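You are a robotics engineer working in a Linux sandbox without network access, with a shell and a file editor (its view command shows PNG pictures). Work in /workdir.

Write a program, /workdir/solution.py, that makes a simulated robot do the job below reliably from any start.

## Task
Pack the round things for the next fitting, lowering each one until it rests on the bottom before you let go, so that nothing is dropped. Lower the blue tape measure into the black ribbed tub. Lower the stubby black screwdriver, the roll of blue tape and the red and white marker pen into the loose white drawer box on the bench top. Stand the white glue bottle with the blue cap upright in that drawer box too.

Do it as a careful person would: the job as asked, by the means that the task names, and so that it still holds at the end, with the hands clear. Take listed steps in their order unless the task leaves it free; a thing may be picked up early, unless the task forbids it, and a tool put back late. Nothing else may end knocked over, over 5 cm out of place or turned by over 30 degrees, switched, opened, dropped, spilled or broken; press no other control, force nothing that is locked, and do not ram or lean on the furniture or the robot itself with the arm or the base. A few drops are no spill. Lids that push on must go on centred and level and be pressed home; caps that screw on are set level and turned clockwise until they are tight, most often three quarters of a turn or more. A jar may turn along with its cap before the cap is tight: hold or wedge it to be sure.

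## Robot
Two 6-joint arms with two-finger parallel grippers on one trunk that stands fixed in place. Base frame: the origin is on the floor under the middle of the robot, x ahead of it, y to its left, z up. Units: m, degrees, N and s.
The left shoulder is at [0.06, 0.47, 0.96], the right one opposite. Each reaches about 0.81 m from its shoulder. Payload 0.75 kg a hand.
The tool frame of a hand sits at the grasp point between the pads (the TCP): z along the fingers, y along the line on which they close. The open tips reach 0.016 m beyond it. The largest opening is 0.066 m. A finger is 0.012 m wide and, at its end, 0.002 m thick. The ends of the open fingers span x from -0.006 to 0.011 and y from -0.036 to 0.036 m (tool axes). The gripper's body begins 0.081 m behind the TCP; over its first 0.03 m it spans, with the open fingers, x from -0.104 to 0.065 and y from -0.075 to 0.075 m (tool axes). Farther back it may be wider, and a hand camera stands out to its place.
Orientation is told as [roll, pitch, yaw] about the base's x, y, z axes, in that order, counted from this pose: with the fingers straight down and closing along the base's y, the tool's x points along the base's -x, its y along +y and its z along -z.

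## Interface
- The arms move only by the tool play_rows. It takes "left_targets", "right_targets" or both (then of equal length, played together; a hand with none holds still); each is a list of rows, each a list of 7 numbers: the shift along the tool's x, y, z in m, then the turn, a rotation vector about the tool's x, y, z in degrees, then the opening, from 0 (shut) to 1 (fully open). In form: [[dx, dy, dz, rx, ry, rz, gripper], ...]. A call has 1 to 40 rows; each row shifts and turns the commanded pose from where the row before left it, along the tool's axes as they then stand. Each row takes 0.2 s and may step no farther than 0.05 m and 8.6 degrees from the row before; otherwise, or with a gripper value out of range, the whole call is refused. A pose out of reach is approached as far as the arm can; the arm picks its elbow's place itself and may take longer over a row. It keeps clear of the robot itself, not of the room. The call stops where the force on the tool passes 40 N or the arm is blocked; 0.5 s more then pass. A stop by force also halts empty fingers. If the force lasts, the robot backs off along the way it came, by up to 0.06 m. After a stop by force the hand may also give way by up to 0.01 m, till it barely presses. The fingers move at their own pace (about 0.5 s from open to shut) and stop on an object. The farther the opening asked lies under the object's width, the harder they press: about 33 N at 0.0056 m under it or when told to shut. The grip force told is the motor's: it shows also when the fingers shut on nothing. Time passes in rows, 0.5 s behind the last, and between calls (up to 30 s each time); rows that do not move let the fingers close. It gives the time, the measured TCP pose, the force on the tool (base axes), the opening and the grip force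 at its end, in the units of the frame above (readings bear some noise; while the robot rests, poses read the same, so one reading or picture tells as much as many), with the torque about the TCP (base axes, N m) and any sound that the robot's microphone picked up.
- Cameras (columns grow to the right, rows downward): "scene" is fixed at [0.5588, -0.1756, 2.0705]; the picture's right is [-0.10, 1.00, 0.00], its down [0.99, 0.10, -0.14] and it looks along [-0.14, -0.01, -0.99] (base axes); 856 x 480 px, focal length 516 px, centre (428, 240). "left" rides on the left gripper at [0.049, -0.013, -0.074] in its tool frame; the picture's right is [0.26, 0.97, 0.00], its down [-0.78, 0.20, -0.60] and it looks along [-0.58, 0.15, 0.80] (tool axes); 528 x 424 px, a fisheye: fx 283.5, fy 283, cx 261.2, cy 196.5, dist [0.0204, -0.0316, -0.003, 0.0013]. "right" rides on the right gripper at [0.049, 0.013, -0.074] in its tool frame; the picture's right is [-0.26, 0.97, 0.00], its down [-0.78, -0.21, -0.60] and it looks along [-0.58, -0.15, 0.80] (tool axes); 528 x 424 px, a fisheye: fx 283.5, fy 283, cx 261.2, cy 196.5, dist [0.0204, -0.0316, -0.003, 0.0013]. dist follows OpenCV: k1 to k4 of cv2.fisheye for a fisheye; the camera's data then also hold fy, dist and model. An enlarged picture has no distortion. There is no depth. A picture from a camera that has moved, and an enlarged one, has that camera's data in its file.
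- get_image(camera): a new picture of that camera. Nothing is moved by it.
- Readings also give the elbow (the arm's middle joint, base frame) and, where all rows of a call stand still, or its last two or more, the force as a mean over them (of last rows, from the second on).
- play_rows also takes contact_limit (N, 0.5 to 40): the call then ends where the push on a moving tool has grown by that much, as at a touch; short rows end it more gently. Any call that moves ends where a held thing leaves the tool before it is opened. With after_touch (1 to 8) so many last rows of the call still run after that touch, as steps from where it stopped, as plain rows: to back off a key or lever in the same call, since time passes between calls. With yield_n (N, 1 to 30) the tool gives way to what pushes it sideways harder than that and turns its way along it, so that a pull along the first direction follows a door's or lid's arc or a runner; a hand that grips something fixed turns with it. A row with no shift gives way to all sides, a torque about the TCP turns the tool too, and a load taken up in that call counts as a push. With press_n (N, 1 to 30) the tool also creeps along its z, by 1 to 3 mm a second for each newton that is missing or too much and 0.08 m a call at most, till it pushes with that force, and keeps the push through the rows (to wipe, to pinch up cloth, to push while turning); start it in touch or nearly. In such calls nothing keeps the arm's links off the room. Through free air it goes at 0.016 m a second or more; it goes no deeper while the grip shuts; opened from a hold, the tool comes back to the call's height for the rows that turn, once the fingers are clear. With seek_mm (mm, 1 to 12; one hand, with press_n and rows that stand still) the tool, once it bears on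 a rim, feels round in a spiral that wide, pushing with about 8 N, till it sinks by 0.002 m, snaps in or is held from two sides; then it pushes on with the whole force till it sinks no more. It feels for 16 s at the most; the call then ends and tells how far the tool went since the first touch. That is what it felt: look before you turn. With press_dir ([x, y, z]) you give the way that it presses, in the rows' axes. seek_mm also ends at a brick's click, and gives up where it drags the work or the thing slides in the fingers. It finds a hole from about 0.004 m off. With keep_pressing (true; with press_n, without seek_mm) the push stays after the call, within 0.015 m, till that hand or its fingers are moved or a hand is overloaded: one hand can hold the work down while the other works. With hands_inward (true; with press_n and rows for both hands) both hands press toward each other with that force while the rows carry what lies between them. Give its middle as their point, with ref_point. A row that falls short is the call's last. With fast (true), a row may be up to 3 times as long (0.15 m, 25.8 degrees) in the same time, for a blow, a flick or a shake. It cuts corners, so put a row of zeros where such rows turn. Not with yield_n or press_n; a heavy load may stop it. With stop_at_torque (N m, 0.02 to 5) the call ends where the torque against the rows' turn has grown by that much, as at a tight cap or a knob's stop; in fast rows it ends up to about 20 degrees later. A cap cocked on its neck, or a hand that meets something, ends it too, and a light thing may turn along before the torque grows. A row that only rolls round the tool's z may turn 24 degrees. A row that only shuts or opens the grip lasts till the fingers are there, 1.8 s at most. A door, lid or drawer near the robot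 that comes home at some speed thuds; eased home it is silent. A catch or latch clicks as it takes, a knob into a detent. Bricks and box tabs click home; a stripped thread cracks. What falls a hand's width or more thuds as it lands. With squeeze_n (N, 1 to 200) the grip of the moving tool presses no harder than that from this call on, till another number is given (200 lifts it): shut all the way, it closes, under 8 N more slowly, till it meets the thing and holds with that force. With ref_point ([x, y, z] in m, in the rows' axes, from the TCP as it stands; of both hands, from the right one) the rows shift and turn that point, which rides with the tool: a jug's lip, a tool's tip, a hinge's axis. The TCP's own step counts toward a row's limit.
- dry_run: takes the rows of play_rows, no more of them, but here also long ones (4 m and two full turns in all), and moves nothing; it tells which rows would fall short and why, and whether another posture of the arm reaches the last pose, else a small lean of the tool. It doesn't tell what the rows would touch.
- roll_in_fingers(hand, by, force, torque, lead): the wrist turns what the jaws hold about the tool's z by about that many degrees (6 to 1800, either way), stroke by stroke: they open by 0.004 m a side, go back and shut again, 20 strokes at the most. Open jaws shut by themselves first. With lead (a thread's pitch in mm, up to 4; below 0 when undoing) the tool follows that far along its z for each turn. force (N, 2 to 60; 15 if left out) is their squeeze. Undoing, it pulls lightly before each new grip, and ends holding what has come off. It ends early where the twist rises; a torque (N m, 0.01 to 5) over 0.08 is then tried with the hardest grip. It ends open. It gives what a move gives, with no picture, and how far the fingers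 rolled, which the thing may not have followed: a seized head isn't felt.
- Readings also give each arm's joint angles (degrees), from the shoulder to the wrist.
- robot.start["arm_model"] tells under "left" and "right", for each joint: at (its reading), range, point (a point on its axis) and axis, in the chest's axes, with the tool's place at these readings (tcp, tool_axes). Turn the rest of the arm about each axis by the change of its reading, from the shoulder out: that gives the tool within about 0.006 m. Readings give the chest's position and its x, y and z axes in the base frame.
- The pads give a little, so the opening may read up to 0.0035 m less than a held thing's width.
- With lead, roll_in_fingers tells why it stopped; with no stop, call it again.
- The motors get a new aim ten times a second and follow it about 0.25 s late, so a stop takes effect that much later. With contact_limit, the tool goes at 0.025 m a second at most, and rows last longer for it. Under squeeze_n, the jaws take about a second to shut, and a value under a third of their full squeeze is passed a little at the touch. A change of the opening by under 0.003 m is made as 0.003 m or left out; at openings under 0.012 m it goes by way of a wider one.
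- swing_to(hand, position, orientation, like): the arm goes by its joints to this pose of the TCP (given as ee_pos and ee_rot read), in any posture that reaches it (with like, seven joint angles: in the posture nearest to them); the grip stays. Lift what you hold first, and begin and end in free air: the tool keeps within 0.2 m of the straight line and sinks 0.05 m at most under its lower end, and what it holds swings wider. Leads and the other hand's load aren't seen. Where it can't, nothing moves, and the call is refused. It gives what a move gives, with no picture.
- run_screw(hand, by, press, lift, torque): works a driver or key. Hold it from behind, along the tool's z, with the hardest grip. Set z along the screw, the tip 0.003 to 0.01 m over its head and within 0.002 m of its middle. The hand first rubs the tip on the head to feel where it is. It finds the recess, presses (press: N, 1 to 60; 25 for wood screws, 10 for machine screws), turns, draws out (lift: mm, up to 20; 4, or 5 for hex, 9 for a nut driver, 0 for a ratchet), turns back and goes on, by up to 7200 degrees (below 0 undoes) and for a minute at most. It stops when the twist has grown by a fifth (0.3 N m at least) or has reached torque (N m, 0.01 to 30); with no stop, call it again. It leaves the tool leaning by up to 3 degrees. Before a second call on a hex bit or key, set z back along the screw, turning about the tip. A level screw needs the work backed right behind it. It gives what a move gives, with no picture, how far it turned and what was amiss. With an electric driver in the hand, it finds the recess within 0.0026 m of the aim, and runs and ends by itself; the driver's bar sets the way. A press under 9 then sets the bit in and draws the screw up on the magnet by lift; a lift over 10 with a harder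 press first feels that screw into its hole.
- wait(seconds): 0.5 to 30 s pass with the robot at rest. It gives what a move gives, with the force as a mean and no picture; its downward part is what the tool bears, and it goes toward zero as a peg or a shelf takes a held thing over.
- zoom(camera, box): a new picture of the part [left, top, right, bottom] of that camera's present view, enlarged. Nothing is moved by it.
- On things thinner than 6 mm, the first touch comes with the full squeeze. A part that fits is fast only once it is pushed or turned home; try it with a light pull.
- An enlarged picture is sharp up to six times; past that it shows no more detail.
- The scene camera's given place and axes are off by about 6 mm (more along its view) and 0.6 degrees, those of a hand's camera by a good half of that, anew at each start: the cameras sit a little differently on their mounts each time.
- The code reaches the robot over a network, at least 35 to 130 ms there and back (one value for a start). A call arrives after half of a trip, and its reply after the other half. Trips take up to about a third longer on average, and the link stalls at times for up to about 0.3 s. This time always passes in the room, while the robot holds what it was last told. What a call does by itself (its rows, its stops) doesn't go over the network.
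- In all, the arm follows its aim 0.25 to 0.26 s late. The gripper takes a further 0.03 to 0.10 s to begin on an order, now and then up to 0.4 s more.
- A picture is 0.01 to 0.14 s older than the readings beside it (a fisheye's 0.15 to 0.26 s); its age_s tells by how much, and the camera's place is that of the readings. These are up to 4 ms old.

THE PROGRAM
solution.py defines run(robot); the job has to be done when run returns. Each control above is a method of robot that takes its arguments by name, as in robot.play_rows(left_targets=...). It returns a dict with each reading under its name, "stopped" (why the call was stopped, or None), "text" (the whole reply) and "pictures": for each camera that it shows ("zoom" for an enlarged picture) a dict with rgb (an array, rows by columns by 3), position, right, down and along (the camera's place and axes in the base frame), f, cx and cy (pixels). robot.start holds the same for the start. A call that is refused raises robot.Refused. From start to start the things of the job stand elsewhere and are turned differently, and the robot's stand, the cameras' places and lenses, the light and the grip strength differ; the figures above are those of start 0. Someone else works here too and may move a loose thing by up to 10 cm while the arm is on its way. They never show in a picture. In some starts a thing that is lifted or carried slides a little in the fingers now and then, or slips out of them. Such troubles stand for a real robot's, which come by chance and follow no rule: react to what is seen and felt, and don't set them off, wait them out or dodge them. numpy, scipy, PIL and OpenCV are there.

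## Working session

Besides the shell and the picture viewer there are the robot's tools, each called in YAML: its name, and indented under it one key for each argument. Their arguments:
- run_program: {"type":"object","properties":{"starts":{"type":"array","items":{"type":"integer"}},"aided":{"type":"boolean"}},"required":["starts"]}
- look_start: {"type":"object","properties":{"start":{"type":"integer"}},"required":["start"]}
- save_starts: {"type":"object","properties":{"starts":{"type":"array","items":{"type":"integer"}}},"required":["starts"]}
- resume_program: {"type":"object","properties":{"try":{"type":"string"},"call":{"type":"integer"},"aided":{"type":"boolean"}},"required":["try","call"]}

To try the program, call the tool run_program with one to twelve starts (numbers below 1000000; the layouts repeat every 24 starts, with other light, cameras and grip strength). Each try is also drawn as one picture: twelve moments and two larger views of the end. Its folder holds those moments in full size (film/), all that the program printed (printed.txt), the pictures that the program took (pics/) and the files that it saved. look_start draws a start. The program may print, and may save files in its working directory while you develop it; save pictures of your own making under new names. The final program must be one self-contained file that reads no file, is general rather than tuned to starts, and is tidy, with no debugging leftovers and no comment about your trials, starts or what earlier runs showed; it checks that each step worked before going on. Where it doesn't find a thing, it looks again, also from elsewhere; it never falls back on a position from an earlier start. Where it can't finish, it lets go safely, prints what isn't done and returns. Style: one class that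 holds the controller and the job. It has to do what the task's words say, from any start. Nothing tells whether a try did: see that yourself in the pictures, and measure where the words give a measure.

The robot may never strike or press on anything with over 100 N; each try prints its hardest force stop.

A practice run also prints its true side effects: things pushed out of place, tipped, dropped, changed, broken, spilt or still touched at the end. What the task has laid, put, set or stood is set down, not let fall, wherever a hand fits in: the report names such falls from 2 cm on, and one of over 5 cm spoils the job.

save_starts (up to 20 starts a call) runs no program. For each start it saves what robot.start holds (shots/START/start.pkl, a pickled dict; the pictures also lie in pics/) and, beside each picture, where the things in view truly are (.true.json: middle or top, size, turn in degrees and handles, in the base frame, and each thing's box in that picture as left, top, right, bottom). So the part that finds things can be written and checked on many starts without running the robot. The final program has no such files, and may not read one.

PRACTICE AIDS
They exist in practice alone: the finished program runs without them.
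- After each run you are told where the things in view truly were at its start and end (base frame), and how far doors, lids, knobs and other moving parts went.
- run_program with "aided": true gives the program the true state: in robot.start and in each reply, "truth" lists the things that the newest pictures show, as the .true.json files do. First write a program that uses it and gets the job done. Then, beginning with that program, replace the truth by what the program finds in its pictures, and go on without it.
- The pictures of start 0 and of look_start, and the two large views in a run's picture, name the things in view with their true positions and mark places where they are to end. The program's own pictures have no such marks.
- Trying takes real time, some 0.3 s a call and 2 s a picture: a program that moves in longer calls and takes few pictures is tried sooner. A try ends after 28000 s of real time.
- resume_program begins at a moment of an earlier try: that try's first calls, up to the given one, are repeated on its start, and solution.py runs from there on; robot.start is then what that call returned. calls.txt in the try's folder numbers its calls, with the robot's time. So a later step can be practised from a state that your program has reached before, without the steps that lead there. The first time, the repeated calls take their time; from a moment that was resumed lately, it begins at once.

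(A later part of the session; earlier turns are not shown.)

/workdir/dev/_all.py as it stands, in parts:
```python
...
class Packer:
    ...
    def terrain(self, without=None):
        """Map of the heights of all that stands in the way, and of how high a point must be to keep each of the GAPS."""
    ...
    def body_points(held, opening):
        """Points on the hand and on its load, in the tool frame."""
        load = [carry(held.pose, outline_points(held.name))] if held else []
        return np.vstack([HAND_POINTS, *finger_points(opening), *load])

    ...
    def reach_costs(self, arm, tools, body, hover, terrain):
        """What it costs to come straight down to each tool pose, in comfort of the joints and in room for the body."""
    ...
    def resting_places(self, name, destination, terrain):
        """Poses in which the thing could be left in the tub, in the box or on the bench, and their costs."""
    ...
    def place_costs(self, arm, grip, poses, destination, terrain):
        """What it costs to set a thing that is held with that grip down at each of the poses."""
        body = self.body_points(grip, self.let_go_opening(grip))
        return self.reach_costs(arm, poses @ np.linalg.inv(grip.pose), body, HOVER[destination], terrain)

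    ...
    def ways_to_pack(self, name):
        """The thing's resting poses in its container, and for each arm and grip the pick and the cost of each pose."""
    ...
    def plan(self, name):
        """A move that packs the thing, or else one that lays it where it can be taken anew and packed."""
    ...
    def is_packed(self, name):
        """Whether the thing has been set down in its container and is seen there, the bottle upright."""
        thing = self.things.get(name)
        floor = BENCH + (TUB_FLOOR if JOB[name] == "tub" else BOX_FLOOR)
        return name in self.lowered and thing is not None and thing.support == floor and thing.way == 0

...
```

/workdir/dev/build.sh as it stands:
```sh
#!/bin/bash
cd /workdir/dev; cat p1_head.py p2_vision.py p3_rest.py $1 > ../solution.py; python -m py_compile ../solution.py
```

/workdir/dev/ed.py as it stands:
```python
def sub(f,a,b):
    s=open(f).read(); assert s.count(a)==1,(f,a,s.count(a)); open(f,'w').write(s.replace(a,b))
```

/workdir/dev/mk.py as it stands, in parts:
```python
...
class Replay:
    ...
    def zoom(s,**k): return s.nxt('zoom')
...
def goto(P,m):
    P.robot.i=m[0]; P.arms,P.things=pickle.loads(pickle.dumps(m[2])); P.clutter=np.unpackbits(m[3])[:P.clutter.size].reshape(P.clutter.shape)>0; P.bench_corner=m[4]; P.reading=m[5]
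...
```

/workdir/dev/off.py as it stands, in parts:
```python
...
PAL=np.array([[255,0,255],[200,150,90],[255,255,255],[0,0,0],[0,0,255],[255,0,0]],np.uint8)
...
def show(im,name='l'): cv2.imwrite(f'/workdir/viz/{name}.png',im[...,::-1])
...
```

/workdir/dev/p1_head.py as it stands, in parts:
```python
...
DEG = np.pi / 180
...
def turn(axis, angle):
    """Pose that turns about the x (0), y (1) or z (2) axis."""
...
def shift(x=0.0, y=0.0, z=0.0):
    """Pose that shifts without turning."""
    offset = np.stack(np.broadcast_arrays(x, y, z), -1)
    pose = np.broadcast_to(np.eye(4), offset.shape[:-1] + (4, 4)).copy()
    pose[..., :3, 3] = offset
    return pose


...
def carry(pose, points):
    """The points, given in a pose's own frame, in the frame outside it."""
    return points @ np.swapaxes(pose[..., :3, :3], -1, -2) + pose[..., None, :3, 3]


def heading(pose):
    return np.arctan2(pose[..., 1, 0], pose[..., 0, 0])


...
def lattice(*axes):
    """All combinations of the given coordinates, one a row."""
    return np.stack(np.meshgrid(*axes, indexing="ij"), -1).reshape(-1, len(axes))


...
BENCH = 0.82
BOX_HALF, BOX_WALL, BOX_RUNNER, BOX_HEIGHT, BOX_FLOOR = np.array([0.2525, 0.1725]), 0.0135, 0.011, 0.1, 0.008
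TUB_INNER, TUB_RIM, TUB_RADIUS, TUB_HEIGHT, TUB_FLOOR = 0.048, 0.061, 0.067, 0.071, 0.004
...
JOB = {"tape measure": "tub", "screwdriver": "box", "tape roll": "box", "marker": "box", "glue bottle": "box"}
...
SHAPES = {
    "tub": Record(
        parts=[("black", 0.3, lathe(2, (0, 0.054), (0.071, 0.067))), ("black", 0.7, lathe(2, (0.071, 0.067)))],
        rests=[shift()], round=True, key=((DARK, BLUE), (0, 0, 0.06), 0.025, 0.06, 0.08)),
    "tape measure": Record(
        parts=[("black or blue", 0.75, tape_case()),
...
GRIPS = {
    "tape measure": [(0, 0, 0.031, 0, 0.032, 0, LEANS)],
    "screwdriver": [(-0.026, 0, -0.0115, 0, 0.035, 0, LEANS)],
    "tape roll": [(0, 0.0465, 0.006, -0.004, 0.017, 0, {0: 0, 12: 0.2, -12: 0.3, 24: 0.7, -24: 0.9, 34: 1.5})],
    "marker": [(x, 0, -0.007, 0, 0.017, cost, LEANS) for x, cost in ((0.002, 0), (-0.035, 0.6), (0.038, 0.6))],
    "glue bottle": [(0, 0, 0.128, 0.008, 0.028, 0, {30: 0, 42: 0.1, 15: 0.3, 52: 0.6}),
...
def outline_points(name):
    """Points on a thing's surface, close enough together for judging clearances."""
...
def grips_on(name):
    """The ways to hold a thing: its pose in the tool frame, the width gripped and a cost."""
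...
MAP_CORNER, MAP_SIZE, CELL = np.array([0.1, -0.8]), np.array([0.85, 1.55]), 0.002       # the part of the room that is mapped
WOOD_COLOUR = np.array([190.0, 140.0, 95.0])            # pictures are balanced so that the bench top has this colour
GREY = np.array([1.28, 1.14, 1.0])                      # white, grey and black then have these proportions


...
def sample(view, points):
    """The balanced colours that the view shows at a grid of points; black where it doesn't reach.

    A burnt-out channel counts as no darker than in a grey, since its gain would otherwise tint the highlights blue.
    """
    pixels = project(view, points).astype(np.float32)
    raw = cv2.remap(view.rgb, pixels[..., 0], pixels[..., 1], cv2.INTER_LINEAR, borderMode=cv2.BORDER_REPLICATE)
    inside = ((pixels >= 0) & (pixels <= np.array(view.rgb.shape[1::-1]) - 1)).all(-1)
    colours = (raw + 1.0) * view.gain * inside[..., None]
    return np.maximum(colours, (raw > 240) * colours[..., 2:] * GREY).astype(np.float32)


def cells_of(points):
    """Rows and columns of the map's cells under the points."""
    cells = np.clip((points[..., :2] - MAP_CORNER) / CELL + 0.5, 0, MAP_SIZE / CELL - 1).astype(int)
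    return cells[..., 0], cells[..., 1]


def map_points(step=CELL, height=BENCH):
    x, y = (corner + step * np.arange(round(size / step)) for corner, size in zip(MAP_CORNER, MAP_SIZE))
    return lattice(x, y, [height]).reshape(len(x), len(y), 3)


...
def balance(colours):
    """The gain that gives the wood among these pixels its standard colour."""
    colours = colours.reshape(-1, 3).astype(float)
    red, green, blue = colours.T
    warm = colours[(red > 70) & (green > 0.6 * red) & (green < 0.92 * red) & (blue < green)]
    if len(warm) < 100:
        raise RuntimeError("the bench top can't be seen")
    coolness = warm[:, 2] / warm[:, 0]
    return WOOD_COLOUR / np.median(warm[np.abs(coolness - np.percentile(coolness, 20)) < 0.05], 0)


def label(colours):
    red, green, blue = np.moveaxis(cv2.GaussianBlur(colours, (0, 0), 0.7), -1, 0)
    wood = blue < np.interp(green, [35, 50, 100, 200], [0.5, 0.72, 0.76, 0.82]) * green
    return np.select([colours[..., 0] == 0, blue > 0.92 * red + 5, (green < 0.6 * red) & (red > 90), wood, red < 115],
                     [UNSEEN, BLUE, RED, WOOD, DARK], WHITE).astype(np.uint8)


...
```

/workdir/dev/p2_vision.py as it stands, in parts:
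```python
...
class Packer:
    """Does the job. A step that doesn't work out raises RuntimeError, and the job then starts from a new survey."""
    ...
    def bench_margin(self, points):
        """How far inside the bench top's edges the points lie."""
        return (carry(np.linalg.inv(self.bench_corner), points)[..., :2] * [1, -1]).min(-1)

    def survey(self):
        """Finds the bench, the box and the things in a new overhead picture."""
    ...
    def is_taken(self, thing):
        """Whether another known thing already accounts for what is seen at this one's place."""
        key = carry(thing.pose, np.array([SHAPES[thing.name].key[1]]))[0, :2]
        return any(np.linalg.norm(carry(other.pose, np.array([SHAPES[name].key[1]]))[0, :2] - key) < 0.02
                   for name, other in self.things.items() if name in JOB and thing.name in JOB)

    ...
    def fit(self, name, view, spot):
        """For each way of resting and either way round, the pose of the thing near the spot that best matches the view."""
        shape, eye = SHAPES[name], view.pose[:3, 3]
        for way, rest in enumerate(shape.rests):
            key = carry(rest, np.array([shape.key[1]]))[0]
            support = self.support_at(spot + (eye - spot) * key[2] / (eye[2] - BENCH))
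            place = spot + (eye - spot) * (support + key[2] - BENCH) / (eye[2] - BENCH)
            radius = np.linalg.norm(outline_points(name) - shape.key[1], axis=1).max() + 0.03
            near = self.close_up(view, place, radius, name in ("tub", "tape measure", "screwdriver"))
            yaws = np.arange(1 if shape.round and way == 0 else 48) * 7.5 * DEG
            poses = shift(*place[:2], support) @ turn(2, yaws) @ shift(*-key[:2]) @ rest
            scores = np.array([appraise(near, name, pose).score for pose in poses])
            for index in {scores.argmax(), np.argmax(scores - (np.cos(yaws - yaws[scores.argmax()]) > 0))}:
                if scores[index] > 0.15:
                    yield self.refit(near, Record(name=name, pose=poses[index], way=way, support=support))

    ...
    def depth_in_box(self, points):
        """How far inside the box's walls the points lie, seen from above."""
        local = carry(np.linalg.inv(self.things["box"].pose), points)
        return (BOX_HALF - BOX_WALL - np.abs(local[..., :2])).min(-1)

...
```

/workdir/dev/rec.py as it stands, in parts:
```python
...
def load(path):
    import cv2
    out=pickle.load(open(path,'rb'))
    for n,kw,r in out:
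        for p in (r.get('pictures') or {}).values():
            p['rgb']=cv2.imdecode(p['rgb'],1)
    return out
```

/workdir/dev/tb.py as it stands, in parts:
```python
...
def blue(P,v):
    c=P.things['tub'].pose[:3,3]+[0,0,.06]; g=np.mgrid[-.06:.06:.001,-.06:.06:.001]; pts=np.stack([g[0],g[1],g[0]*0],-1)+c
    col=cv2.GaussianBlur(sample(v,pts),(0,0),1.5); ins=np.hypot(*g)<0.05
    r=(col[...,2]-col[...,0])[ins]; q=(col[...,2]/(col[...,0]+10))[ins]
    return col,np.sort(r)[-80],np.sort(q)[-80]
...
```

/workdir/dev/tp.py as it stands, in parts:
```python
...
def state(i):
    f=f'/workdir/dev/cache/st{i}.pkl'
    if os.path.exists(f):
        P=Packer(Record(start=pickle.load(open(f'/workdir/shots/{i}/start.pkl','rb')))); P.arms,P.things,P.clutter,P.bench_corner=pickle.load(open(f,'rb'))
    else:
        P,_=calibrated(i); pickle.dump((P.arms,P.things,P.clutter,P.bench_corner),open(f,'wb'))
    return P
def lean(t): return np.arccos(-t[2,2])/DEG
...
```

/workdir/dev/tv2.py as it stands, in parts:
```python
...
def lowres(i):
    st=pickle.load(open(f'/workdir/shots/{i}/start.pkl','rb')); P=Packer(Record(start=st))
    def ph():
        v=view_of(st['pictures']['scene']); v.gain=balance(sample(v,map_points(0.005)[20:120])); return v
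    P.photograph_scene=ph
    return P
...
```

```bash
cd /workdir/dev; python - <<'E'
from ed import sub
f='p1_head.py'
sub(f,'''    return np.maximum(colours, (raw > 240) * colours[..., 2:] * GREY).astype(np.float32)
''','''    blue = colours[..., 2:]
    likely = np.where((blue < 1.25 * WOOD_COLOUR[2]) & (raw[..., 2:] < BURNT), WOOD_COLOUR / WOOD_COLOUR[2] * blue,
                      WHITE_COLOUR / WHITE_COLOUR[2] * np.maximum(blue, (raw[..., 2:] >= BURNT) * 130))
    return np.maximum(colours, (raw >= BURNT) * inside[..., None] * likely).astype(np.float32)
''')
sub(f,'''    A burnt-out channel counts as no darker than in a grey, since its gain would otherwise tint the highlights blue.
''','''    Burnt-out channels are made up from the blue one: as in wood if it is about as bright as in wood, else as in white.
''')
sub(f,'''GREY = np.array([1.28, 1.14, 1.0])                      # white, grey and black then have these proportions
''','''WHITE_COLOUR = np.array([222.0, 197.0, 173.0])          # white then has this one
BURNT = 248                                             # pixel values from here on are clipped
''')
sub(f,'''    warm = colours[(red > 70) & (green > 0.6 * red) & (green < 0.92 * red) & (blue < green)]
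    if len(warm) < 100:
        raise RuntimeError("the bench top can't be seen")
    coolness = warm[:, 2] / warm[:, 0]
    return WOOD_COLOUR / np.median(warm[np.abs(coolness - np.percentile(coolness, 20)) < 0.05], 0)
''','''    warm = (red > 70) & (green > 0.6 * red) & (green < 0.92 * red) & (blue < green)
    if warm.sum() < 100:
        raise RuntimeError("the bench top can't be seen")
    wood = warm & (np.abs(blue / (red + 1) - np.percentile(blue[warm] / red[warm], 20)) < 0.05)
    overexposure = np.median(blue[warm | (green >= BURNT) & (blue < BURNT)]) / np.median(blue[warm])
    return WOOD_COLOUR / np.median(colours[wood], 0) / overexposure
''')
f='p2_vision.py'
sub(f,'''            yaws = np.arange(1 if shape.round and way == 0 else 48) * 7.5 * DEG
            poses = shift(*place[:2], support) @ turn(2, yaws) @ shift(*-key[:2]) @ rest
''','''            offsets, yaws = [-0.007, 0, 0.007], np.arange(1 if shape.round and way == 0 else 24) * 15 * DEG
            x, y, yaws = lattice(place[0] + offsets, place[1] + offsets, yaws).T
            poses = shift(x, y, support) @ turn(2, yaws) @ shift(*-key[:2]) @ rest
''')
sub(f,'offsets, yaws = [-0.007, 0, 0.007],','offsets, yaws = np.array([-0.007, 0, 0.007]),')
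sub(f,'''        """Whether another known thing already accounts for what is seen at this one's place."""
''','''        """Whether the thing's place is taken: by a wall of the box, or by a known thing that accounts for what is seen."""
        depths = self.depth_in_box(carry(thing.pose, outline_points(thing.name)))
        if depths.max() > 0.008 - BOX_WALL and depths.min() < -0.008:
            return True
''')
E
python - <<'E'
import sys; sys.path.insert(0,'/workdir/dev')
from tv2 import *
ims=[]
for i in (179,109,163):
    P=lowres(i); t=time.time(); P.survey(); print(i,time.time()-t,{n:round(float(t.quality),2) for n,t in P.things.items()},WOOD_COLOUR/P.scene.gain)
    c=sample(P.scene,map_points()); ims.append(np.hstack([np.clip(c,0,255).astype(np.uint8),PAL[label(c)]]))
show(np.vstack(ims))
E
```

```text
179 4.514842748641968 {'box': 0.47, 'tape roll': 0.64} [314.24819159 278.85986943 244.88709677]
109 5.481531620025635 {'box': 0.54, 'marker': 0.82, 'tape roll': 0.8, 'glue bottle': 0.76, 'tub': 0.73, 'screwdriver': 0.63, 'tape measure': 0.58} [246.62251656 189.24503311 134.88741722]
163 5.7854697704315186 {'box': 0.77, 'tape roll': 0.81, 'marker': 0.76, 'tape measure': 0.73, 'tub': 0.67, 'glue bottle': 0.66, 'screwdriver': 0.57} [212. 162. 111.]
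```

View /workdir/viz/l.png

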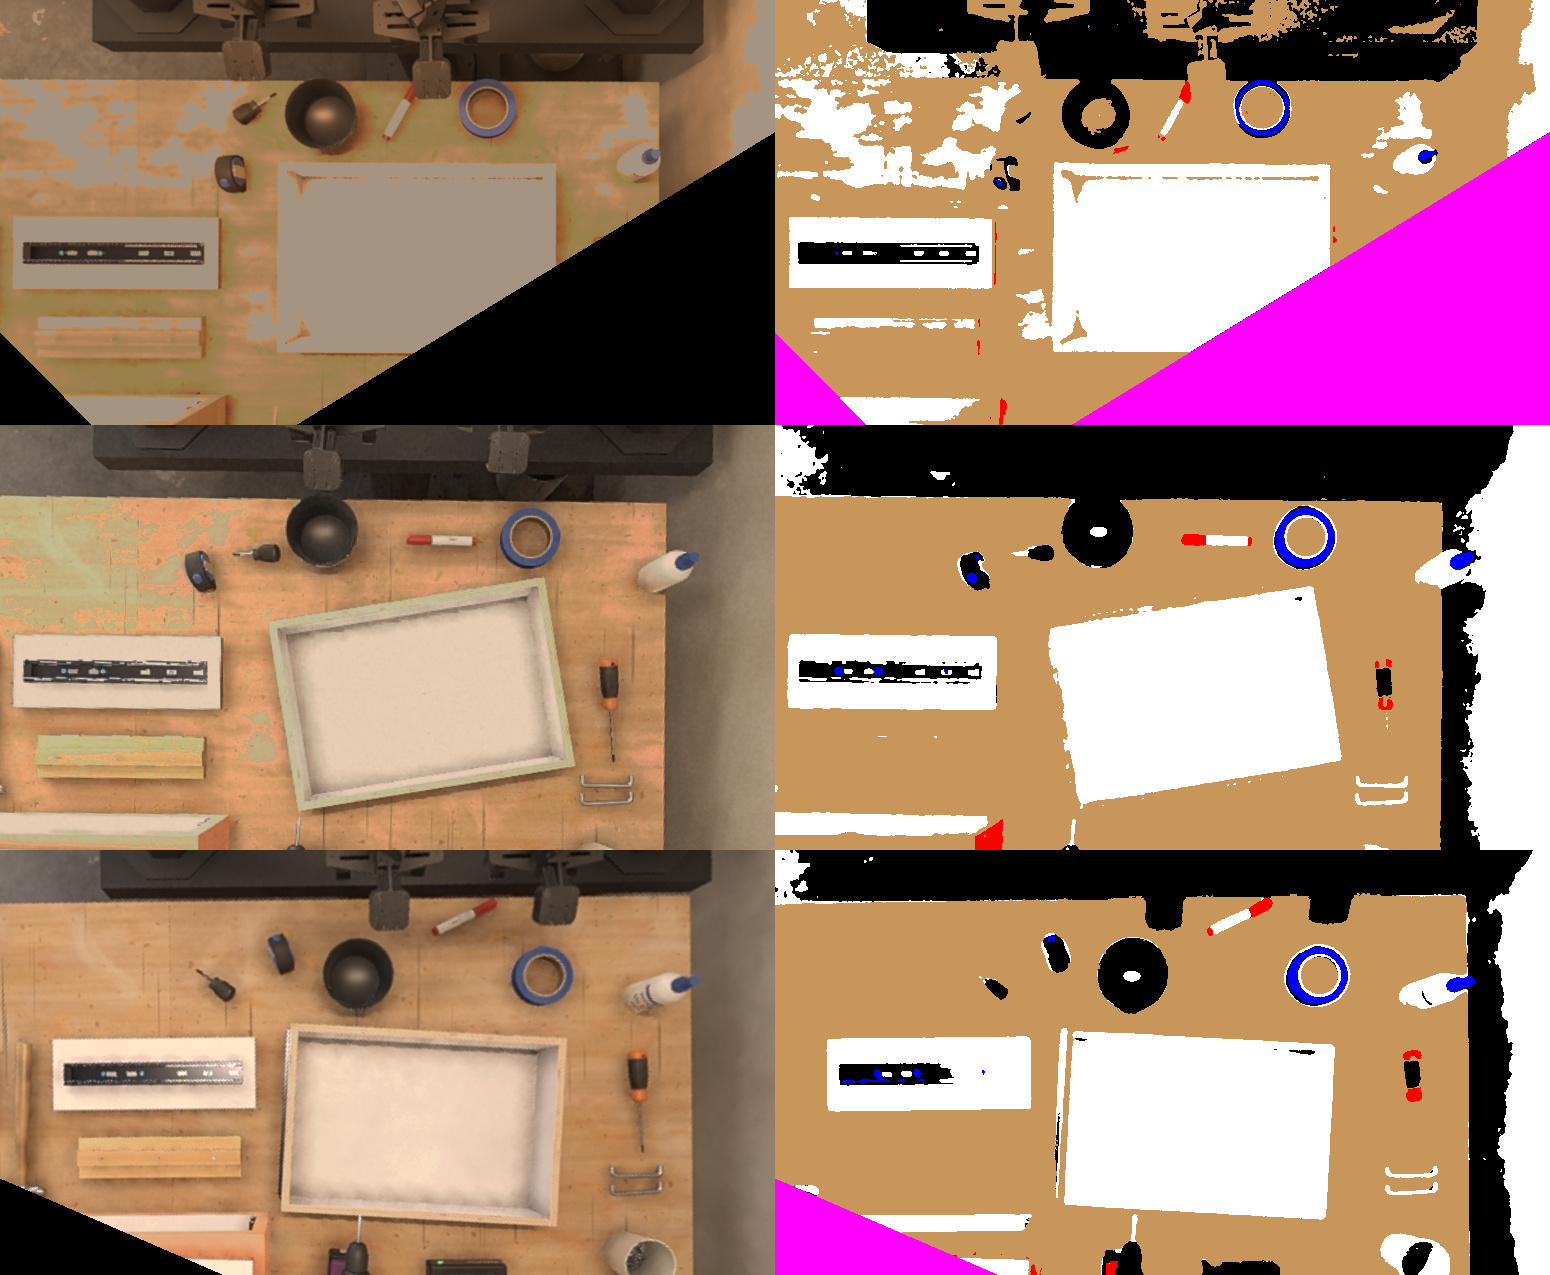

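```bash
cd /workdir/dev; python - <<'E'
from ed import sub
f='p1_head.py'
sub(f,'''    blue = colours[..., 2:]
    likely = np.where((blue < 1.25 * WOOD_COLOUR[2]) & (raw[..., 2:] < BURNT), WOOD_COLOUR / WOOD_COLOUR[2] * blue,
                      WHITE_COLOUR / WHITE_COLOUR[2] * np.maximum(blue, (raw[..., 2:] >= BURNT) * 130))
    return np.maximum(colours, (raw >= BURNT) * inside[..., None] * likely).astype(np.float32)
''','''    colours[..., 0] = np.maximum(colours[..., 0], (raw[..., 0] > 240) * 1.2 * colours[..., 2])
    return colours.astype(np.float32)
''')
sub(f,'''    Burnt-out channels are made up from the blue one: as in wood if it is about as bright as in wood, else as in white.
''','''    Where red is burnt out it is kept above blue, since the gain would otherwise tint the highlights.
''')
sub(f,'''WHITE_COLOUR = np.array([222.0, 197.0, 173.0])          # white then has this one
BURNT = 248                                             # pixel values from here on are clipped
''','')
sub(f,'''    warm = (red > 70) & (green > 0.6 * red) & (green < 0.92 * red) & (blue < green)
    if warm.sum() < 100:
        raise RuntimeError("the bench top can't be seen")
    wood = warm & (np.abs(blue / (red + 1) - np.percentile(blue[warm] / red[warm], 20)) < 0.05)
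    overexposure = np.median(blue[warm | (green >= BURNT) & (blue < BURNT)]) / np.median(blue[warm])
    return WOOD_COLOUR / np.median(colours[wood], 0) / overexposure
''','''    warm = colours[(red > 70) & (green > 0.6 * red) & (green < 0.92 * red) & (blue < green)]
    if len(warm) < 100:
        raise RuntimeError("the bench top can't be seen")
    coolness = warm[:, 2] / warm[:, 0]
    return WOOD_COLOUR / np.median(warm[np.abs(coolness - np.percentile(coolness, 20)) < 0.05], 0)
''')
E
cat > ../solution.py <<'E'
import numpy as np, cv2
def run(robot):
    ims=[robot.start['pictures']['scene']['rgb']]
    for box in ([0,0,428,240],[428,240,856,480],[200,240,414,360]):
        ims.append(robot.zoom(camera='scene',box=box)['pictures']['zoom']['rgb'])
    ims+=[robot.start['pictures'][h]['rgb'] for h in ('left','right')]
    ims=[cv2.resize(i,(570,320),interpolation=cv2.INTER_AREA) for i in ims]
    cv2.imwrite('ov.png',np.vstack([np.hstack(ims[k:k+2]) for k in (0,2,4)])[...,::-1])
E
```

```text
(no output)
```

run_program:
  starts: [179]
  aided: true

```text
start 179: the program ran to its end; ended at 0 s after 3 calls; force stops 0; side effects: none; picture: runs/020_start179/film.png
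truly, at the start (base frame, m): tape measure middle [0.439, -0.319, 0.853], turned 6.0 degrees; ribbed tub middle [0.331, -0.136, 0.855], turned -14.0 degrees; stubby screwdriver middle [0.304, -0.279, 0.836], turned 128.0 degrees; drawer box middle [0.6, 0.05, 0.87], turned -90.0 degrees; masking tape middle [0.308, 0.177, 0.832], turned -146.0 degrees; marker pen middle [0.309, 0.01, 0.829], turned 151.0 degrees; glue bottle middle [0.42, 0.462, 0.902], turned 123.0 degrees; glue bottle cap middle [0.42, 0.462, 0.976], turned 123.0 degrees
truly, at the end (base frame, m): tape measure middle [0.439, -0.319, 0.853], turned 6.0 degrees; ribbed tub middle [0.331, -0.136, 0.855], turned -14.0 degrees; stubby screwdriver middle [0.304, -0.279, 0.836], turned 128.0 degrees; drawer box middle [0.6, 0.05, 0.87], turned -90.0 degrees; masking tape middle [0.308, 0.177, 0.832], turned -146.0 degrees; marker pen middle [0.309, 0.01, 0.829], turned 151.0 degrees; glue bottle middle [0.42, 0.462, 0.902], turned 123.0 degrees; glue bottle cap middle [0.42, 0.462, 0.976], turned 123.0 degrees
```

View /workdir/runs/015_start179/ov.png

```text
The path /workdir/runs/015_start179/ov.png does not exist. Please provide a valid path.
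```

View /workdir/runs/020_start179/ov.png

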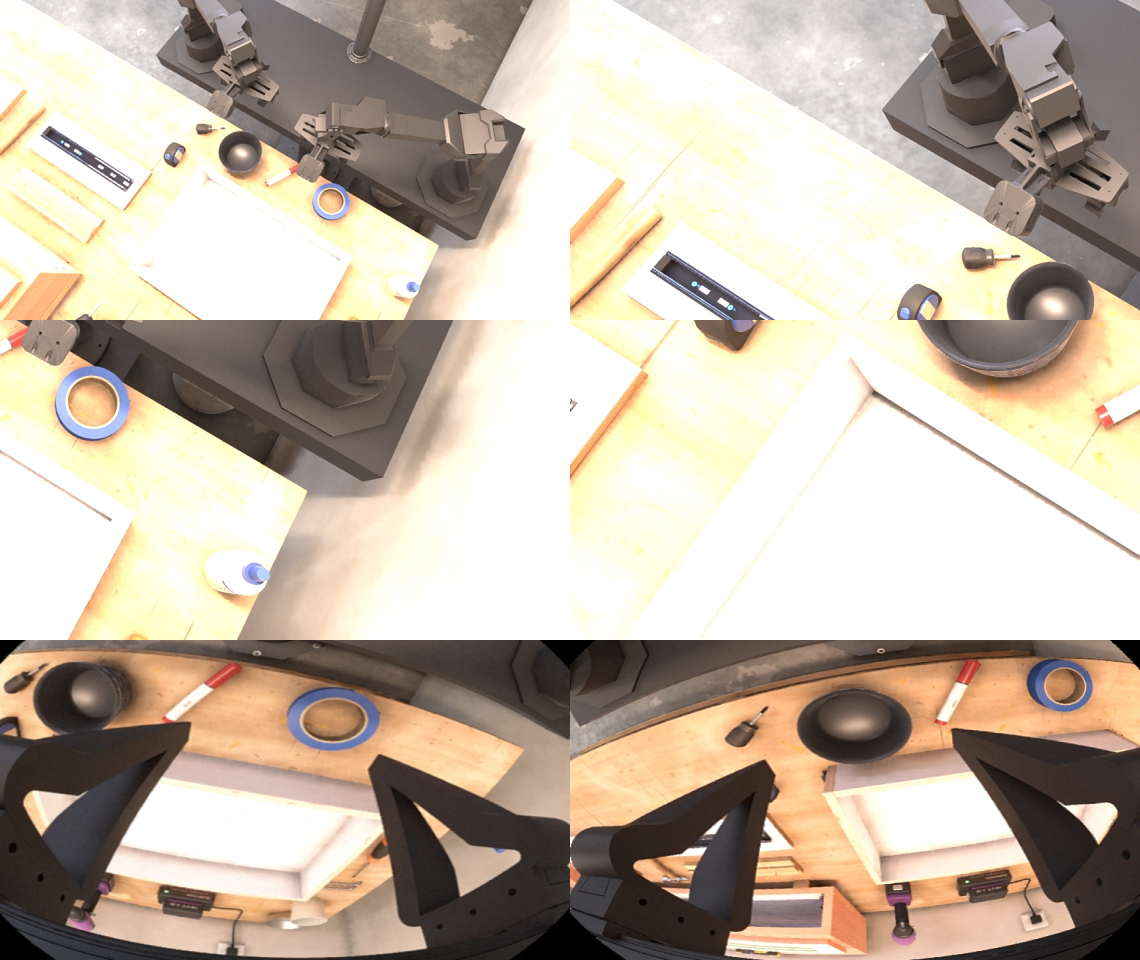

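```bash
cd /workdir/dev; ./build.sh tail_dev.py; ls /workdir/runs/020_start179; grep -n "BURNT\|GREY" p1_head.py
```

```text
calls.txt
film
film.png
ov.png
pics
printed.txt
solution.py
```

```bash
cd /workdir/dev; cat > dp.py <<'E'
from mk import *
import tp
def st(run,k):
    log=pickle.load(open(f'/workdir/runs/{run}/log.pkl','rb'))[:1]
    for p in log[0][2]['pictures'].values(): p['rgb']=cv2.imdecode(p['rgb'],1)
    marks=[m for m in pickle.load(open(f'/workdir/runs/{run}/marks.pkl','rb')) if m[1]=='survey']
    P=Packer(Replay(log)); goto(P,marks[k]); return P
def topview(P,extra=()):
    ter=P.terrain(); im=cv2.applyColorMap((np.clip((ter.heights-BENCH+0.01)/0.15,0,1)*255).astype(np.uint8),cv2.COLORMAP_VIRIDIS)[...,::-1].copy()
    for pts,col in extra:
        i,j=cells_of(pts); im[i,j]=col
    return im
if __name__=='__main__':
    P=st('014_start30',2); name='screwdriver'
    print([ (h,a.true.links,a.true.shoulder) for h,a in P.arms.items()])
    poses,ways=P.ways_to_pack(name)
    for w in ways: print(w.arm.hand[0],'lean %.0f'%tp.lean(np.linalg.inv(w.grip.pose)),'pick %.1f'%w.pick.cost,'place %.1f'%w.costs.min(),np.isfinite(w.costs).sum(),end=' | ')
    ter=P.terrain(without=name); ps,room=P.resting_places(name,'bench',ter); ex=[]
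    for hand,col in (('right',(255,0,0)),('left',(255,255,255))):
        arm=P.arms[hand]; ok=np.zeros(len(ps),bool)
        for w in ways:
            if w.arm is arm and np.isfinite(w.pick.cost if hand=='right' else w.costs.min()):
                ok|=np.isfinite(P.place_costs(arm,w.grip,ps,'bench',ter))
        ex.append((ps[ok,:3,3]+[0,0.004*(hand=='left'),0],col))
    show(cv2.resize(topview(P,ex),None,fx=1.5,fy=1.5,interpolation=cv2.INTER_NEAREST))
E
python dp.py
```

```text
[('left', array([0.309, 0.303, 0.202]), array([0.058, 0.48 , 0.964])), ('right', array([0.307, 0.301, 0.201]), array([ 0.051, -0.472,  0.962]))]
l lean 0 pick inf place 0.1 695 | l lean 14 pick inf place 0.1 830 | l lean 14 pick inf place 0.4 586 | l lean 28 pick inf place 0.4 986 | l lean 28 pick inf place 0.6 495 | l lean 40 pick inf place 1.0 1152 | l lean 0 pick inf place 0.1 793 | l lean 14 pick inf place 0.1 993 | l lean 14 pick inf place 0.4 463 | l lean 28 pick inf place 0.4 1093 | l lean 28 pick inf place 0.6 417 | l lean 40 pick inf place 1.0 1218 | r lean 0 pick 1.0 place inf 0 | r lean 14 pick 1.9 place inf 0 | r lean 14 pick 0.5 place inf 0 | r lean 28 pick 3.9 place inf 0 | r lean 28 pick 0.8 place inf 0 | r lean 40 pick inf place inf 0 | r lean 0 pick 0.3 place inf 0 | r lean 14 pick 0.0 place inf 0 | r lean 14 pick 1.1 place inf 0 | r lean 28 pick 0.6 place inf 0 | r lean 28 pick 3.4 place inf 0 | r lean 40 pick 1.4 place inf 0 | 
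```

View /workdir/viz/l.png

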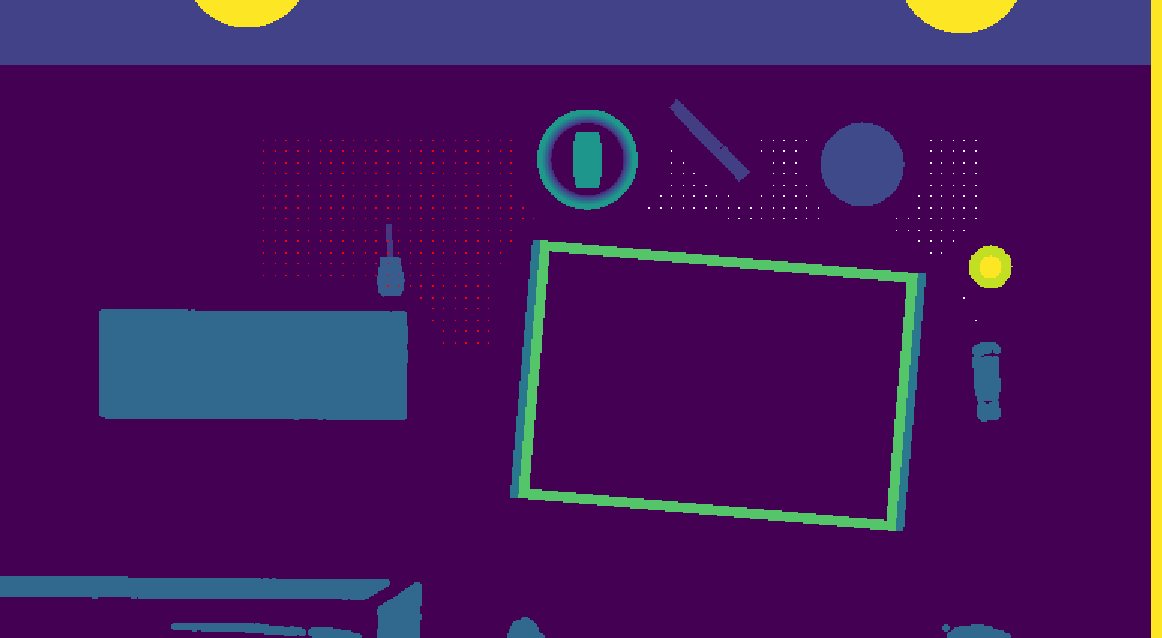

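```bash
cd /workdir/dev; python - <<'E'
import pickle,glob,numpy as np
rows=[]
for d in sorted(glob.glob('/workdir/runs/0[01]*_start*/log.pkl')):
    log=pickle.load(open(d,'rb'))
    for n,k,r in log:
        if n!='play_rows': continue
        for h in ('left','right'):
            if h+'_targets' in k:
                f=np.array(r[h+'_wrist_force']); rows.append((r[h+'_joint angles'][3],np.linalg.norm(f),f[2],bool(r['stopped']),int(d.split('/')[3][:3])))
                if r['stopped']: print(d.split('/')[3],r[h+'_joint angles'][3],f,r['stopped'][:60])
a=np.array(rows)
for lo,hi in zip([0,25,30,35,39,43,50,60,80],[25,30,35,39,43,50,60,80,160]):
    m=(a[:,0]>=lo)&(a[:,0]<hi)&(a[:,2]<8)
    if m.any(): print(lo,hi,m.sum(),np.percentile(a[m,1],[50,90,99,100]).round(1))
E
```

```text
Traceback (most recent call last):
  File "<stdin>", line 5, in <module>
ValueError: not enough values to unpack (expected 3, got 2)
```

```bash
cd /workdir/dev; cat > fo.py <<'E'
import pickle,glob,numpy as np
rows=[]
for d in sorted(glob.glob('/workdir/runs/0[0-9]*_start*/log.pkl')):
    log=pickle.load(open(d,'rb'))
    if len(log[0])!=3: continue
    for n,k,r in log:
        if n!='play_rows': continue
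        for h in ('left','right'):
            if h+'_targets' in k:
                f=np.array(r[h+'_wrist_force']); rows.append((r[h+'_joint angles'][3],np.linalg.norm(f),f[2],bool(r['stopped']),int(d.split('/')[3][:3])))
                if r['stopped']: print(d.split('/')[3],r[h+'_joint angles'][3],f,r['stopped'][:60])
a=np.array(rows)
for lo,hi in zip([0,25,30,35,39,43,50,60,80],[25,30,35,39,43,50,60,80,160]):
    m=(a[:,0]>=lo)&(a[:,0]<hi)&(a[:,2]<8)
    if m.any(): print(lo,hi,m.sum(),np.percentile(a[m,1],[50,90,99,100]).round(1))
E
python fo.py
```

```text
50 60 1179 [10.2 27.1 31.2 33.9]
60 80 1364 [ 9.2 23.1 27.7 32.1]
80 160 2202 [ 8.  14.4 18.1 21.7]
```

```bash
cd /workdir/dev; rm -f cache/st*.pkl; cat > mc.py <<'E'
"""planner Monte Carlo on shuffled layouts"""
from tp import *
from multiprocessing import Pool
cv2.setNumThreads(1)
def shuffled(i,seed):
    P=state(i); rng=np.random.default_rng(seed*100+i)
    for name in SHAPES:
        th=P.things.pop(name); ter=P.terrain(); room=cv2.distanceTransform((ter.heights==0).astype(np.uint8),cv2.DIST_L2,5)*CELL
        for k in range(200):
            r=rng.uniform(0,0.04 if name=='tub' else 0.1) if seed else 0.002; a=rng.uniform(0,7); m=th.pose[:3,3]
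            pose=shift(r*np.cos(a),r*np.sin(a))@shift(*m)@turn(2,rng.uniform(0,7) if seed else 0)@shift(*-m)@th.pose
            pts=carry(pose,outline_points(name))
            if room[cells_of(pts)].min()>0.025 and P.bench_margin(pts).min()>(0 if name=='tub' else 0.01) and P.depth_in_box(pts).max()<0 and min(np.linalg.norm((pose[:3,3]-a.true.shoulder)[:2]) for a in P.arms.values())<0.62:
                th.pose=pose; break
        P.things[name]=th
    return P,rng
def sim2(P,rng):
    s=''; t=time.time(); worst=0
    for _ in range(30):
        waiting=P.waiting() if hasattr(P,'waiting') else [n for n in JOB if not P.is_packed(n) and P.tries[n]<2]
        if not waiting: break
        name=waiting[0]; P.tries[name]+=1
        try: p=P.plan(name)
        except RuntimeError as e:
            s+=f'|{name[:6:5]} x'
            if hasattr(P,'waiting') and hasattr(P,'postpone'): P.postpone(name)
            continue
        s+=f"|{name[:6:5]} {p.arm.hand[0]}{'>' if p.destination=='bench' else ''} {p.cost:.0f}"
        m=p.pose[:3,3]; pose=shift(*rng.normal(0,0.003,2))@shift(*m)@turn(2,rng.normal(0,3*DEG))@shift(*-m)@p.pose
        P.things[name]=Record(name=name,pose=pose,way=0,support=BENCH+{'bench':0,'tub':TUB_FLOOR,'box':BOX_FLOOR}[p.destination])
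        if p.destination=='bench': P.relays[name]+=1; P.tries[name]-=P.relays[name]<3
        else: P.lowered.add(name)
    return [n for n in JOB if not P.is_packed(n)],s+f' {time.time()-t:.0f}s'
def one(a):
    return a,*sim2(*shuffled(*a))
if __name__=='__main__':
    for i in range(24): state(i)
    jobs=eval(sys.argv[1]); n=0
    for a,fail,s in Pool(2).imap(one,jobs):
        n+=bool(fail)
        if fail or ' x' in s or len(jobs)<13: print(a,fail,s,flush=True)
    print('failed',n,'of',len(jobs))
E
(time python mc.py '[(i,s) for s in (0,1,2) for i in range(24)]') > /tmp/mc.txt 2>&1; cat /tmp/mc.txt
```

```text
Still running in the background as job /tmp/bash_jobs.1000/8362f1d4b450 (pid 6754).
```

```bash
cat /tmp/mc.txt
```

```text
(6, 0) ['screwdriver'] |tm r 1|sd r> 5|sd r> 6|sd r> 6|sd r> 6|tr l 0|mr l 0|gb l 0 63s
failed 1 of 72

real	15m0.521s
user	26m16.824s
sys	0m26.746s
```

```bash
cd /workdir/dev; cat > dp2.py <<'E'
from dp import *
P=st('014_start30',2); name='screwdriver'; ter=P.terrain(without=name)
GRIPS[name]=[(x,0,-0.0115,0,0.035,0,{l:0 for l in (0,14,21,28,34,40,46,-21,-28,-34,-40,-46)}) for x in (-0.026,)]
pl=lattice(np.arange(0.25,0.42,0.006),np.arange(-0.2,0.2,0.006),[BENCH]); pl=pl[(P.bench_margin(pl)>0.02)&(P.depth_in_box(pl)<-0.03)&(np.linalg.norm((pl-P.things['tub'].pose[:3,3])[:,:2],axis=1)>0.08)]
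poses=(shift(*pl.T)[:,None]@turn(2,np.arange(36)*10*DEG)@SHAPES[name].rests[0]).reshape(-1,4,4)
print(P.things['tub'].pose[:3,3],P.bench_corner[:3,3],heading(P.bench_corner)/DEG,len(poses))
for without in (None,'marker'):
  if without: P.things.pop(without); ter=P.terrain(without=name)
  for hand,sel in (('left',poses[:,1,3]<-0.02),('right',poses[:,1,3]>0.0)):
    arm=P.arms[hand]; ps=poses[sel]
    for g in list(grips_on(name))[:12]:
        for sp in (0,20,-20):
            c=P.reach_costs(arm,ps@turn(0,sp*DEG)@np.linalg.inv(g.pose),P.body_points(None,0.05),0.08,ter)
            if np.isfinite(c).any():
                k=c.argmin(); t=np.linalg.inv(g.pose); print(hand[0],'lean %.0f'%(np.arctan2(t[0,2],-t[2,2])/DEG),'sp',sp,np.isfinite(c).sum(),'%.1f'%c[k],ps[k,:2,3],'%.0f'%(heading(ps[k])/DEG),end=' | ')
    print()
E
time python dp2.py
```

```text
[ 0.311 -0.018  0.82 ] [0.24  0.624 0.   ] 0.0 45180
l lean 0 sp -20 38 0.9 [ 0.262 -0.098] 30 | l lean 14 sp -20 35 1.2 [ 0.262 -0.086] 20 | l lean 21 sp -20 42 1.1 [ 0.268 -0.116] 10 | l lean 28 sp 0 8 2.6 [ 0.262 -0.146] -40 | l lean 28 sp 20 3 2.8 [ 0.262 -0.176] -80 | l lean 28 sp -20 52 1.2 [ 0.268 -0.134] 0 | l lean 34 sp 0 12 1.6 [ 0.262 -0.14 ] -30 | l lean 34 sp 20 10 2.5 [ 0.262 -0.188] -80 | l lean 34 sp -20 51 1.1 [ 0.268 -0.152] -10 | l lean 40 sp 0 34 1.8 [ 0.262 -0.122] -20 | l lean 40 sp 20 7 2.1 [ 0.28  -0.188] -70 | l lean 40 sp -20 54 2.0 [ 0.262 -0.122] -10 | l lean 46 sp 20 3 2.9 [ 0.28 -0.2 ] -70 | l lean -34 sp -20 1 4.2 [ 0.262 -0.14 ] 110 | 
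r lean 0 sp 20 65 0.8 [0.28  0.058] -50 | r lean 0 sp -20 29 1.3 [0.262 0.1  ] 120 | r lean 14 sp 0 6 1.9 [0.262 0.112] 40 | r lean 14 sp 20 52 0.9 [0.28  0.058] -40 | r lean 14 sp -20 1 3.1 [0.262 0.076] 40 | r lean 21 sp 0 50 0.9 [0.262 0.118] 40 | r lean 21 sp 20 35 1.3 [0.28  0.058] -40 | r lean 21 sp -20 6 2.2 [0.268 0.142] 70 | r lean 28 sp 0 96 0.7 [0.262 0.112] 30 | r lean 28 sp 20 27 1.5 [0.286 0.058] -30 | r lean 28 sp -20 15 1.6 [0.268 0.142] 70 | r lean 34 sp 0 51 1.1 [0.262 0.112] 30 | r lean 34 sp 20 21 1.5 [0.262 0.106] 10 | r lean 34 sp -20 22 1.3 [0.292 0.16 ] 60 | r lean 40 sp 0 43 1.1 [0.268 0.124] 30 | r lean 40 sp 20 16 2.0 [0.268 0.112] 10 | r lean 40 sp -20 22 1.2 [0.292 0.16 ] 60 | r lean 46 sp 0 6 2.4 [0.304 0.172] 40 | r lean 46 sp -20 27 1.7 [0.298 0.166] 60 | r lean -21 sp -20 1 2.9 [0.262 0.094] 140 | r lean -28 sp 0 8 3.1 [0.262 0.112] -130 | r lean -28 sp 20 2 3.4 [0.262 0.112] -120 | r lean -28 sp -20 2 3.4 [0.262 0.1  ] 150 | r lean -34 sp 0 5 3.0 [0.274 0.136] -130 | r lean -34 sp 20 11 2.3 [0.268 0.118] -120 | r lean -34 sp -20 2 3.4 [0.262 0.106] 160 | r lean -40 sp 20 9 2.2 [0.28 0.13] -120 | 
l lean 0 sp -20 38 0.9 [ 0.262 -0.098] 30 | l lean 14 sp -20 35 1.2 [ 0.262 -0.086] 20 | l lean 21 sp -20 42 1.1 [ 0.268 -0.116] 10 | l lean 28 sp 0 8 2.6 [ 0.262 -0.146] -40 | l lean 28 sp 20 3 2.8 [ 0.262 -0.176] -80 | l lean 28 sp -20 52 1.2 [ 0.268 -0.134] 0 | l lean 34 sp 0 12 1.6 [ 0.262 -0.14 ] -30 | l lean 34 sp 20 10 2.5 [ 0.262 -0.188] -80 | l lean 34 sp -20 51 1.1 [ 0.268 -0.152] -10 | l lean 40 sp 0 34 1.8 [ 0.262 -0.122] -20 | l lean 40 sp 20 7 2.1 [ 0.28  -0.188] -70 | l lean 40 sp -20 54 2.0 [ 0.262 -0.122] -10 | l lean 46 sp 20 3 2.9 [ 0.28 -0.2 ] -70 | l lean -34 sp -20 1 4.2 [ 0.262 -0.14 ] 110 | 
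r lean 0 sp 20 272 0.3 [0.268 0.082] -30 | r lean 0 sp -20 50 1.3 [0.262 0.1  ] 120 | r lean 14 sp 0 13 1.4 [0.262 0.046] -20 | r lean 14 sp 20 230 0.4 [0.274 0.088] -20 | r lean 14 sp -20 28 1.5 [0.262 0.124] 80 | r lean 21 sp 0 86 0.9 [0.262 0.118] 40 | r lean 21 sp 20 262 0.4 [0.268 0.118] 0 | r lean 21 sp -20 83 0.9 [0.262 0.142] 80 | r lean 28 sp 0 232 0.7 [0.262 0.112] 30 | r lean 28 sp 20 328 0.3 [0.262 0.16 ] 20 | r lean 28 sp -20 166 0.8 [0.268 0.16 ] 80 | r lean 34 sp 0 275 0.4 [0.268 0.106] 20 | r lean 34 sp 20 356 0.3 [0.262 0.148] 20 | r lean 34 sp -20 234 0.5 [0.292 0.166] 70 | r lean 40 sp 0 333 0.5 [0.274 0.094] 10 | r lean 40 sp 20 322 1.0 [0.304 0.184] 30 | r lean 40 sp -20 214 0.7 [0.298 0.16 ] 60 | r lean 46 sp 0 53 1.2 [0.268 0.196] 90 | r lean 46 sp 20 43 1.7 [0.304 0.178] 30 | r lean 46 sp -20 127 1.3 [0.262 0.196] 110 | r lean -21 sp 20 2 3.2 [0.262 0.088] -120 | r lean -21 sp -20 1 2.9 [0.262 0.094] 140 | r lean -28 sp 0 18 3.1 [0.262 0.112] -130 | r lean -28 sp 20 19 1.8 [0.262 0.1  ] -120 | r lean -28 sp -20 5 2.6 [0.262 0.148] -160 | r lean -34 sp 0 18 1.8 [0.262 0.13 ] -120 | r lean -34 sp 20 47 1.8 [0.268 0.106] -120 | r lean -34 sp -20 24 1.9 [0.262 0.154] -150 | r lean -40 sp 0 3 3.9 [0.28  0.154] -120 | r lean -40 sp 20 28 1.7 [0.28 0.13] -120 | r lean -40 sp -20 6 3.9 [0.268 0.166] -130 | r lean -46 sp 0 7 3.3 [0.28 0.16] -120 | r lean -46 sp 20 8 3.3 [0.268 0.148] -110 | r lean -46 sp -20 1 3.4 [0.262 0.16 ] -110 | 
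real	0m10.539s
user	0m10.407s
sys	0m0.227s
```

```bash
cd /workdir/dev; python - <<'E'
s=open('dp2.py').read()
s=s.replace("print(P.things['tub']","poses=poses[(P.bench_margin(carry(poses,outline_points(name))).min(1)>0.008)]\nroom=cv2.distanceTransform((ter.heights==0).astype(np.uint8),cv2.DIST_L2,5)*CELL; poses=poses[room[cells_of(carry(poses,outline_points(name)))].min(1)>0.012]\nprint(P.things['tub']")
s=s.replace("for without in (None,'marker')","for without in (None,)").replace("(0,14,21,28,34,40,46,-21,-28,-34,-40,-46)","(0,14,28,40,-14,-28)").replace("[:12]","").replace("(0,20,-20)","(0,20,-20,30,-30)").replace("if np.isfinite(c).any():","if (c<2.6).any():")
open('dp2.py','w').write(s)
E
python dp2.py
```

```text
[ 0.311 -0.018  0.82 ] [0.24  0.624 0.   ] 0.0 15162
l lean 0 sp -30 3 1.6 [ 0.292 -0.128] 40 | l lean 40 sp 20 6 2.1 [ 0.28  -0.188] -70 | 
```

```bash
cd /workdir/dev; sed -i "s/^P=st('014_start30',2); name='screwdriver';/P=st('014_start30',2); name='screwdriver'; P.things.pop('marker');/" dp2.py; python dp2.py; grep plan /workdir/runs/012_start6/notes.txt
```

```text
[ 0.311 -0.018  0.82 ] [0.24  0.624 0.   ] 0.0 22664
l lean 0 sp -30 3 1.6 [ 0.292 -0.128] 40 | l lean 40 sp 20 6 2.1 [ 0.28  -0.188] -70 | 
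r lean 0 sp 20 8 0.9 [0.292 0.094] -40 | r lean 0 sp -20 13 1.6 [0.268 0.106] 110 | r lean 0 sp 30 77 0.3 [0.292 0.112] -40 | r lean 0 sp -30 28 1.1 [0.268 0.112] 100 | r lean 14 sp 20 6 1.6 [0.298 0.094] -30 | r lean 14 sp -20 11 1.6 [0.274 0.124] 80 | r lean 14 sp 30 60 0.5 [0.298 0.1  ] -30 | r lean 14 sp -30 65 1.1 [0.268 0.166] 110 | r lean 28 sp 0 35 1.8 [0.28  0.172] 70 | r lean 28 sp 20 31 1.1 [0.298 0.112] -10 | r lean 28 sp -20 93 0.9 [0.28  0.148] 70 | r lean 28 sp 30 103 0.5 [0.298 0.13 ] -10 | r lean 28 sp -30 175 0.8 [0.274 0.196] 110 | r lean 40 sp 0 80 0.9 [0.274 0.196] 80 | r lean 40 sp 20 97 1.0 [0.304 0.184] 30 | r lean 40 sp -20 202 0.7 [0.298 0.16 ] 60 | r lean 40 sp 30 26 2.2 [0.322 0.118] -10 | r lean 40 sp -30 38 1.6 [0.316 0.196] 80 | r lean -14 sp 20 39 2.3 [0.292 0.1  ] -40 | r lean -14 sp -30 5 2.6 [0.286 0.118] 130 | r lean -28 sp 20 4 2.6 [0.28 0.1 ] -120 | r lean -28 sp 30 15 1.8 [0.268 0.088] -110 | r lean -0 sp 20 8 1.8 [0.292 0.094] -40 | r lean -0 sp -20 20 1.4 [0.268 0.112] 110 | r lean -0 sp 30 15 1.2 [0.292 0.13 ] -40 | r lean -0 sp -30 82 0.8 [0.28 0.13] 120 | r lean -14 sp 30 44 0.7 [0.28  0.118] -70 | r lean -14 sp -30 9 1.8 [0.28  0.106] 120 | r lean -28 sp 20 77 0.9 [0.268 0.13 ] -90 | r lean -28 sp 30 204 0.9 [0.286 0.154] -60 | r lean -40 sp 0 59 0.8 [0.262 0.148] -100 | r lean -40 sp 20 215 0.8 [0.28  0.118] -120 | r lean -40 sp -20 14 2.0 [0.262 0.142] -100 | r lean -40 sp 30 55 1.7 [0.286 0.16 ] -60 | r lean 14 sp 20 6 1.7 [0.298 0.094] -30 | r lean 14 sp -20 112 1.9 [0.274 0.118] 110 | r lean 14 sp 30 57 0.9 [0.298 0.136] -20 | r lean 28 sp 0 34 2.5 [0.298 0.124] 30 | r lean 28 sp 20 35 1.2 [0.298 0.112] -10 | r lean 28 sp -20 20 1.6 [0.286 0.142] 60 | r lean 28 sp 30 97 0.5 [0.298 0.13 ] -10 | r lean 28 sp -30 36 1.9 [0.286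 0.142] 70 | 
[39 62s] plan tape measure right tub cost 1.1 lean 0 [ 0.356 -0.166  0.867] [ 0.331 -0.008  0.824]
[74 114s] plan screwdriver right bench cost 5.4 lean 14 [ 0.49  -0.268  0.843] [ 0.3   -0.15   0.836]
[111 174s] plan screwdriver left box cost 4.6 lean 40 [ 0.277 -0.134  0.843] [0.623 0.107 0.844]
[149 237s] plan tape roll left box cost 0.3 lean 0 [0.339 0.402 0.842] [0.629 0.323 0.828]
[184 296s] plan marker left box cost 0.1 lean 14 [0.305 0.153 0.84 ] [0.584 0.218 0.837]
[219 347s] plan glue bottle left box cost 0.0 lean 30 [0.47  0.525 0.966] [0.531 0.163 0.828]
```

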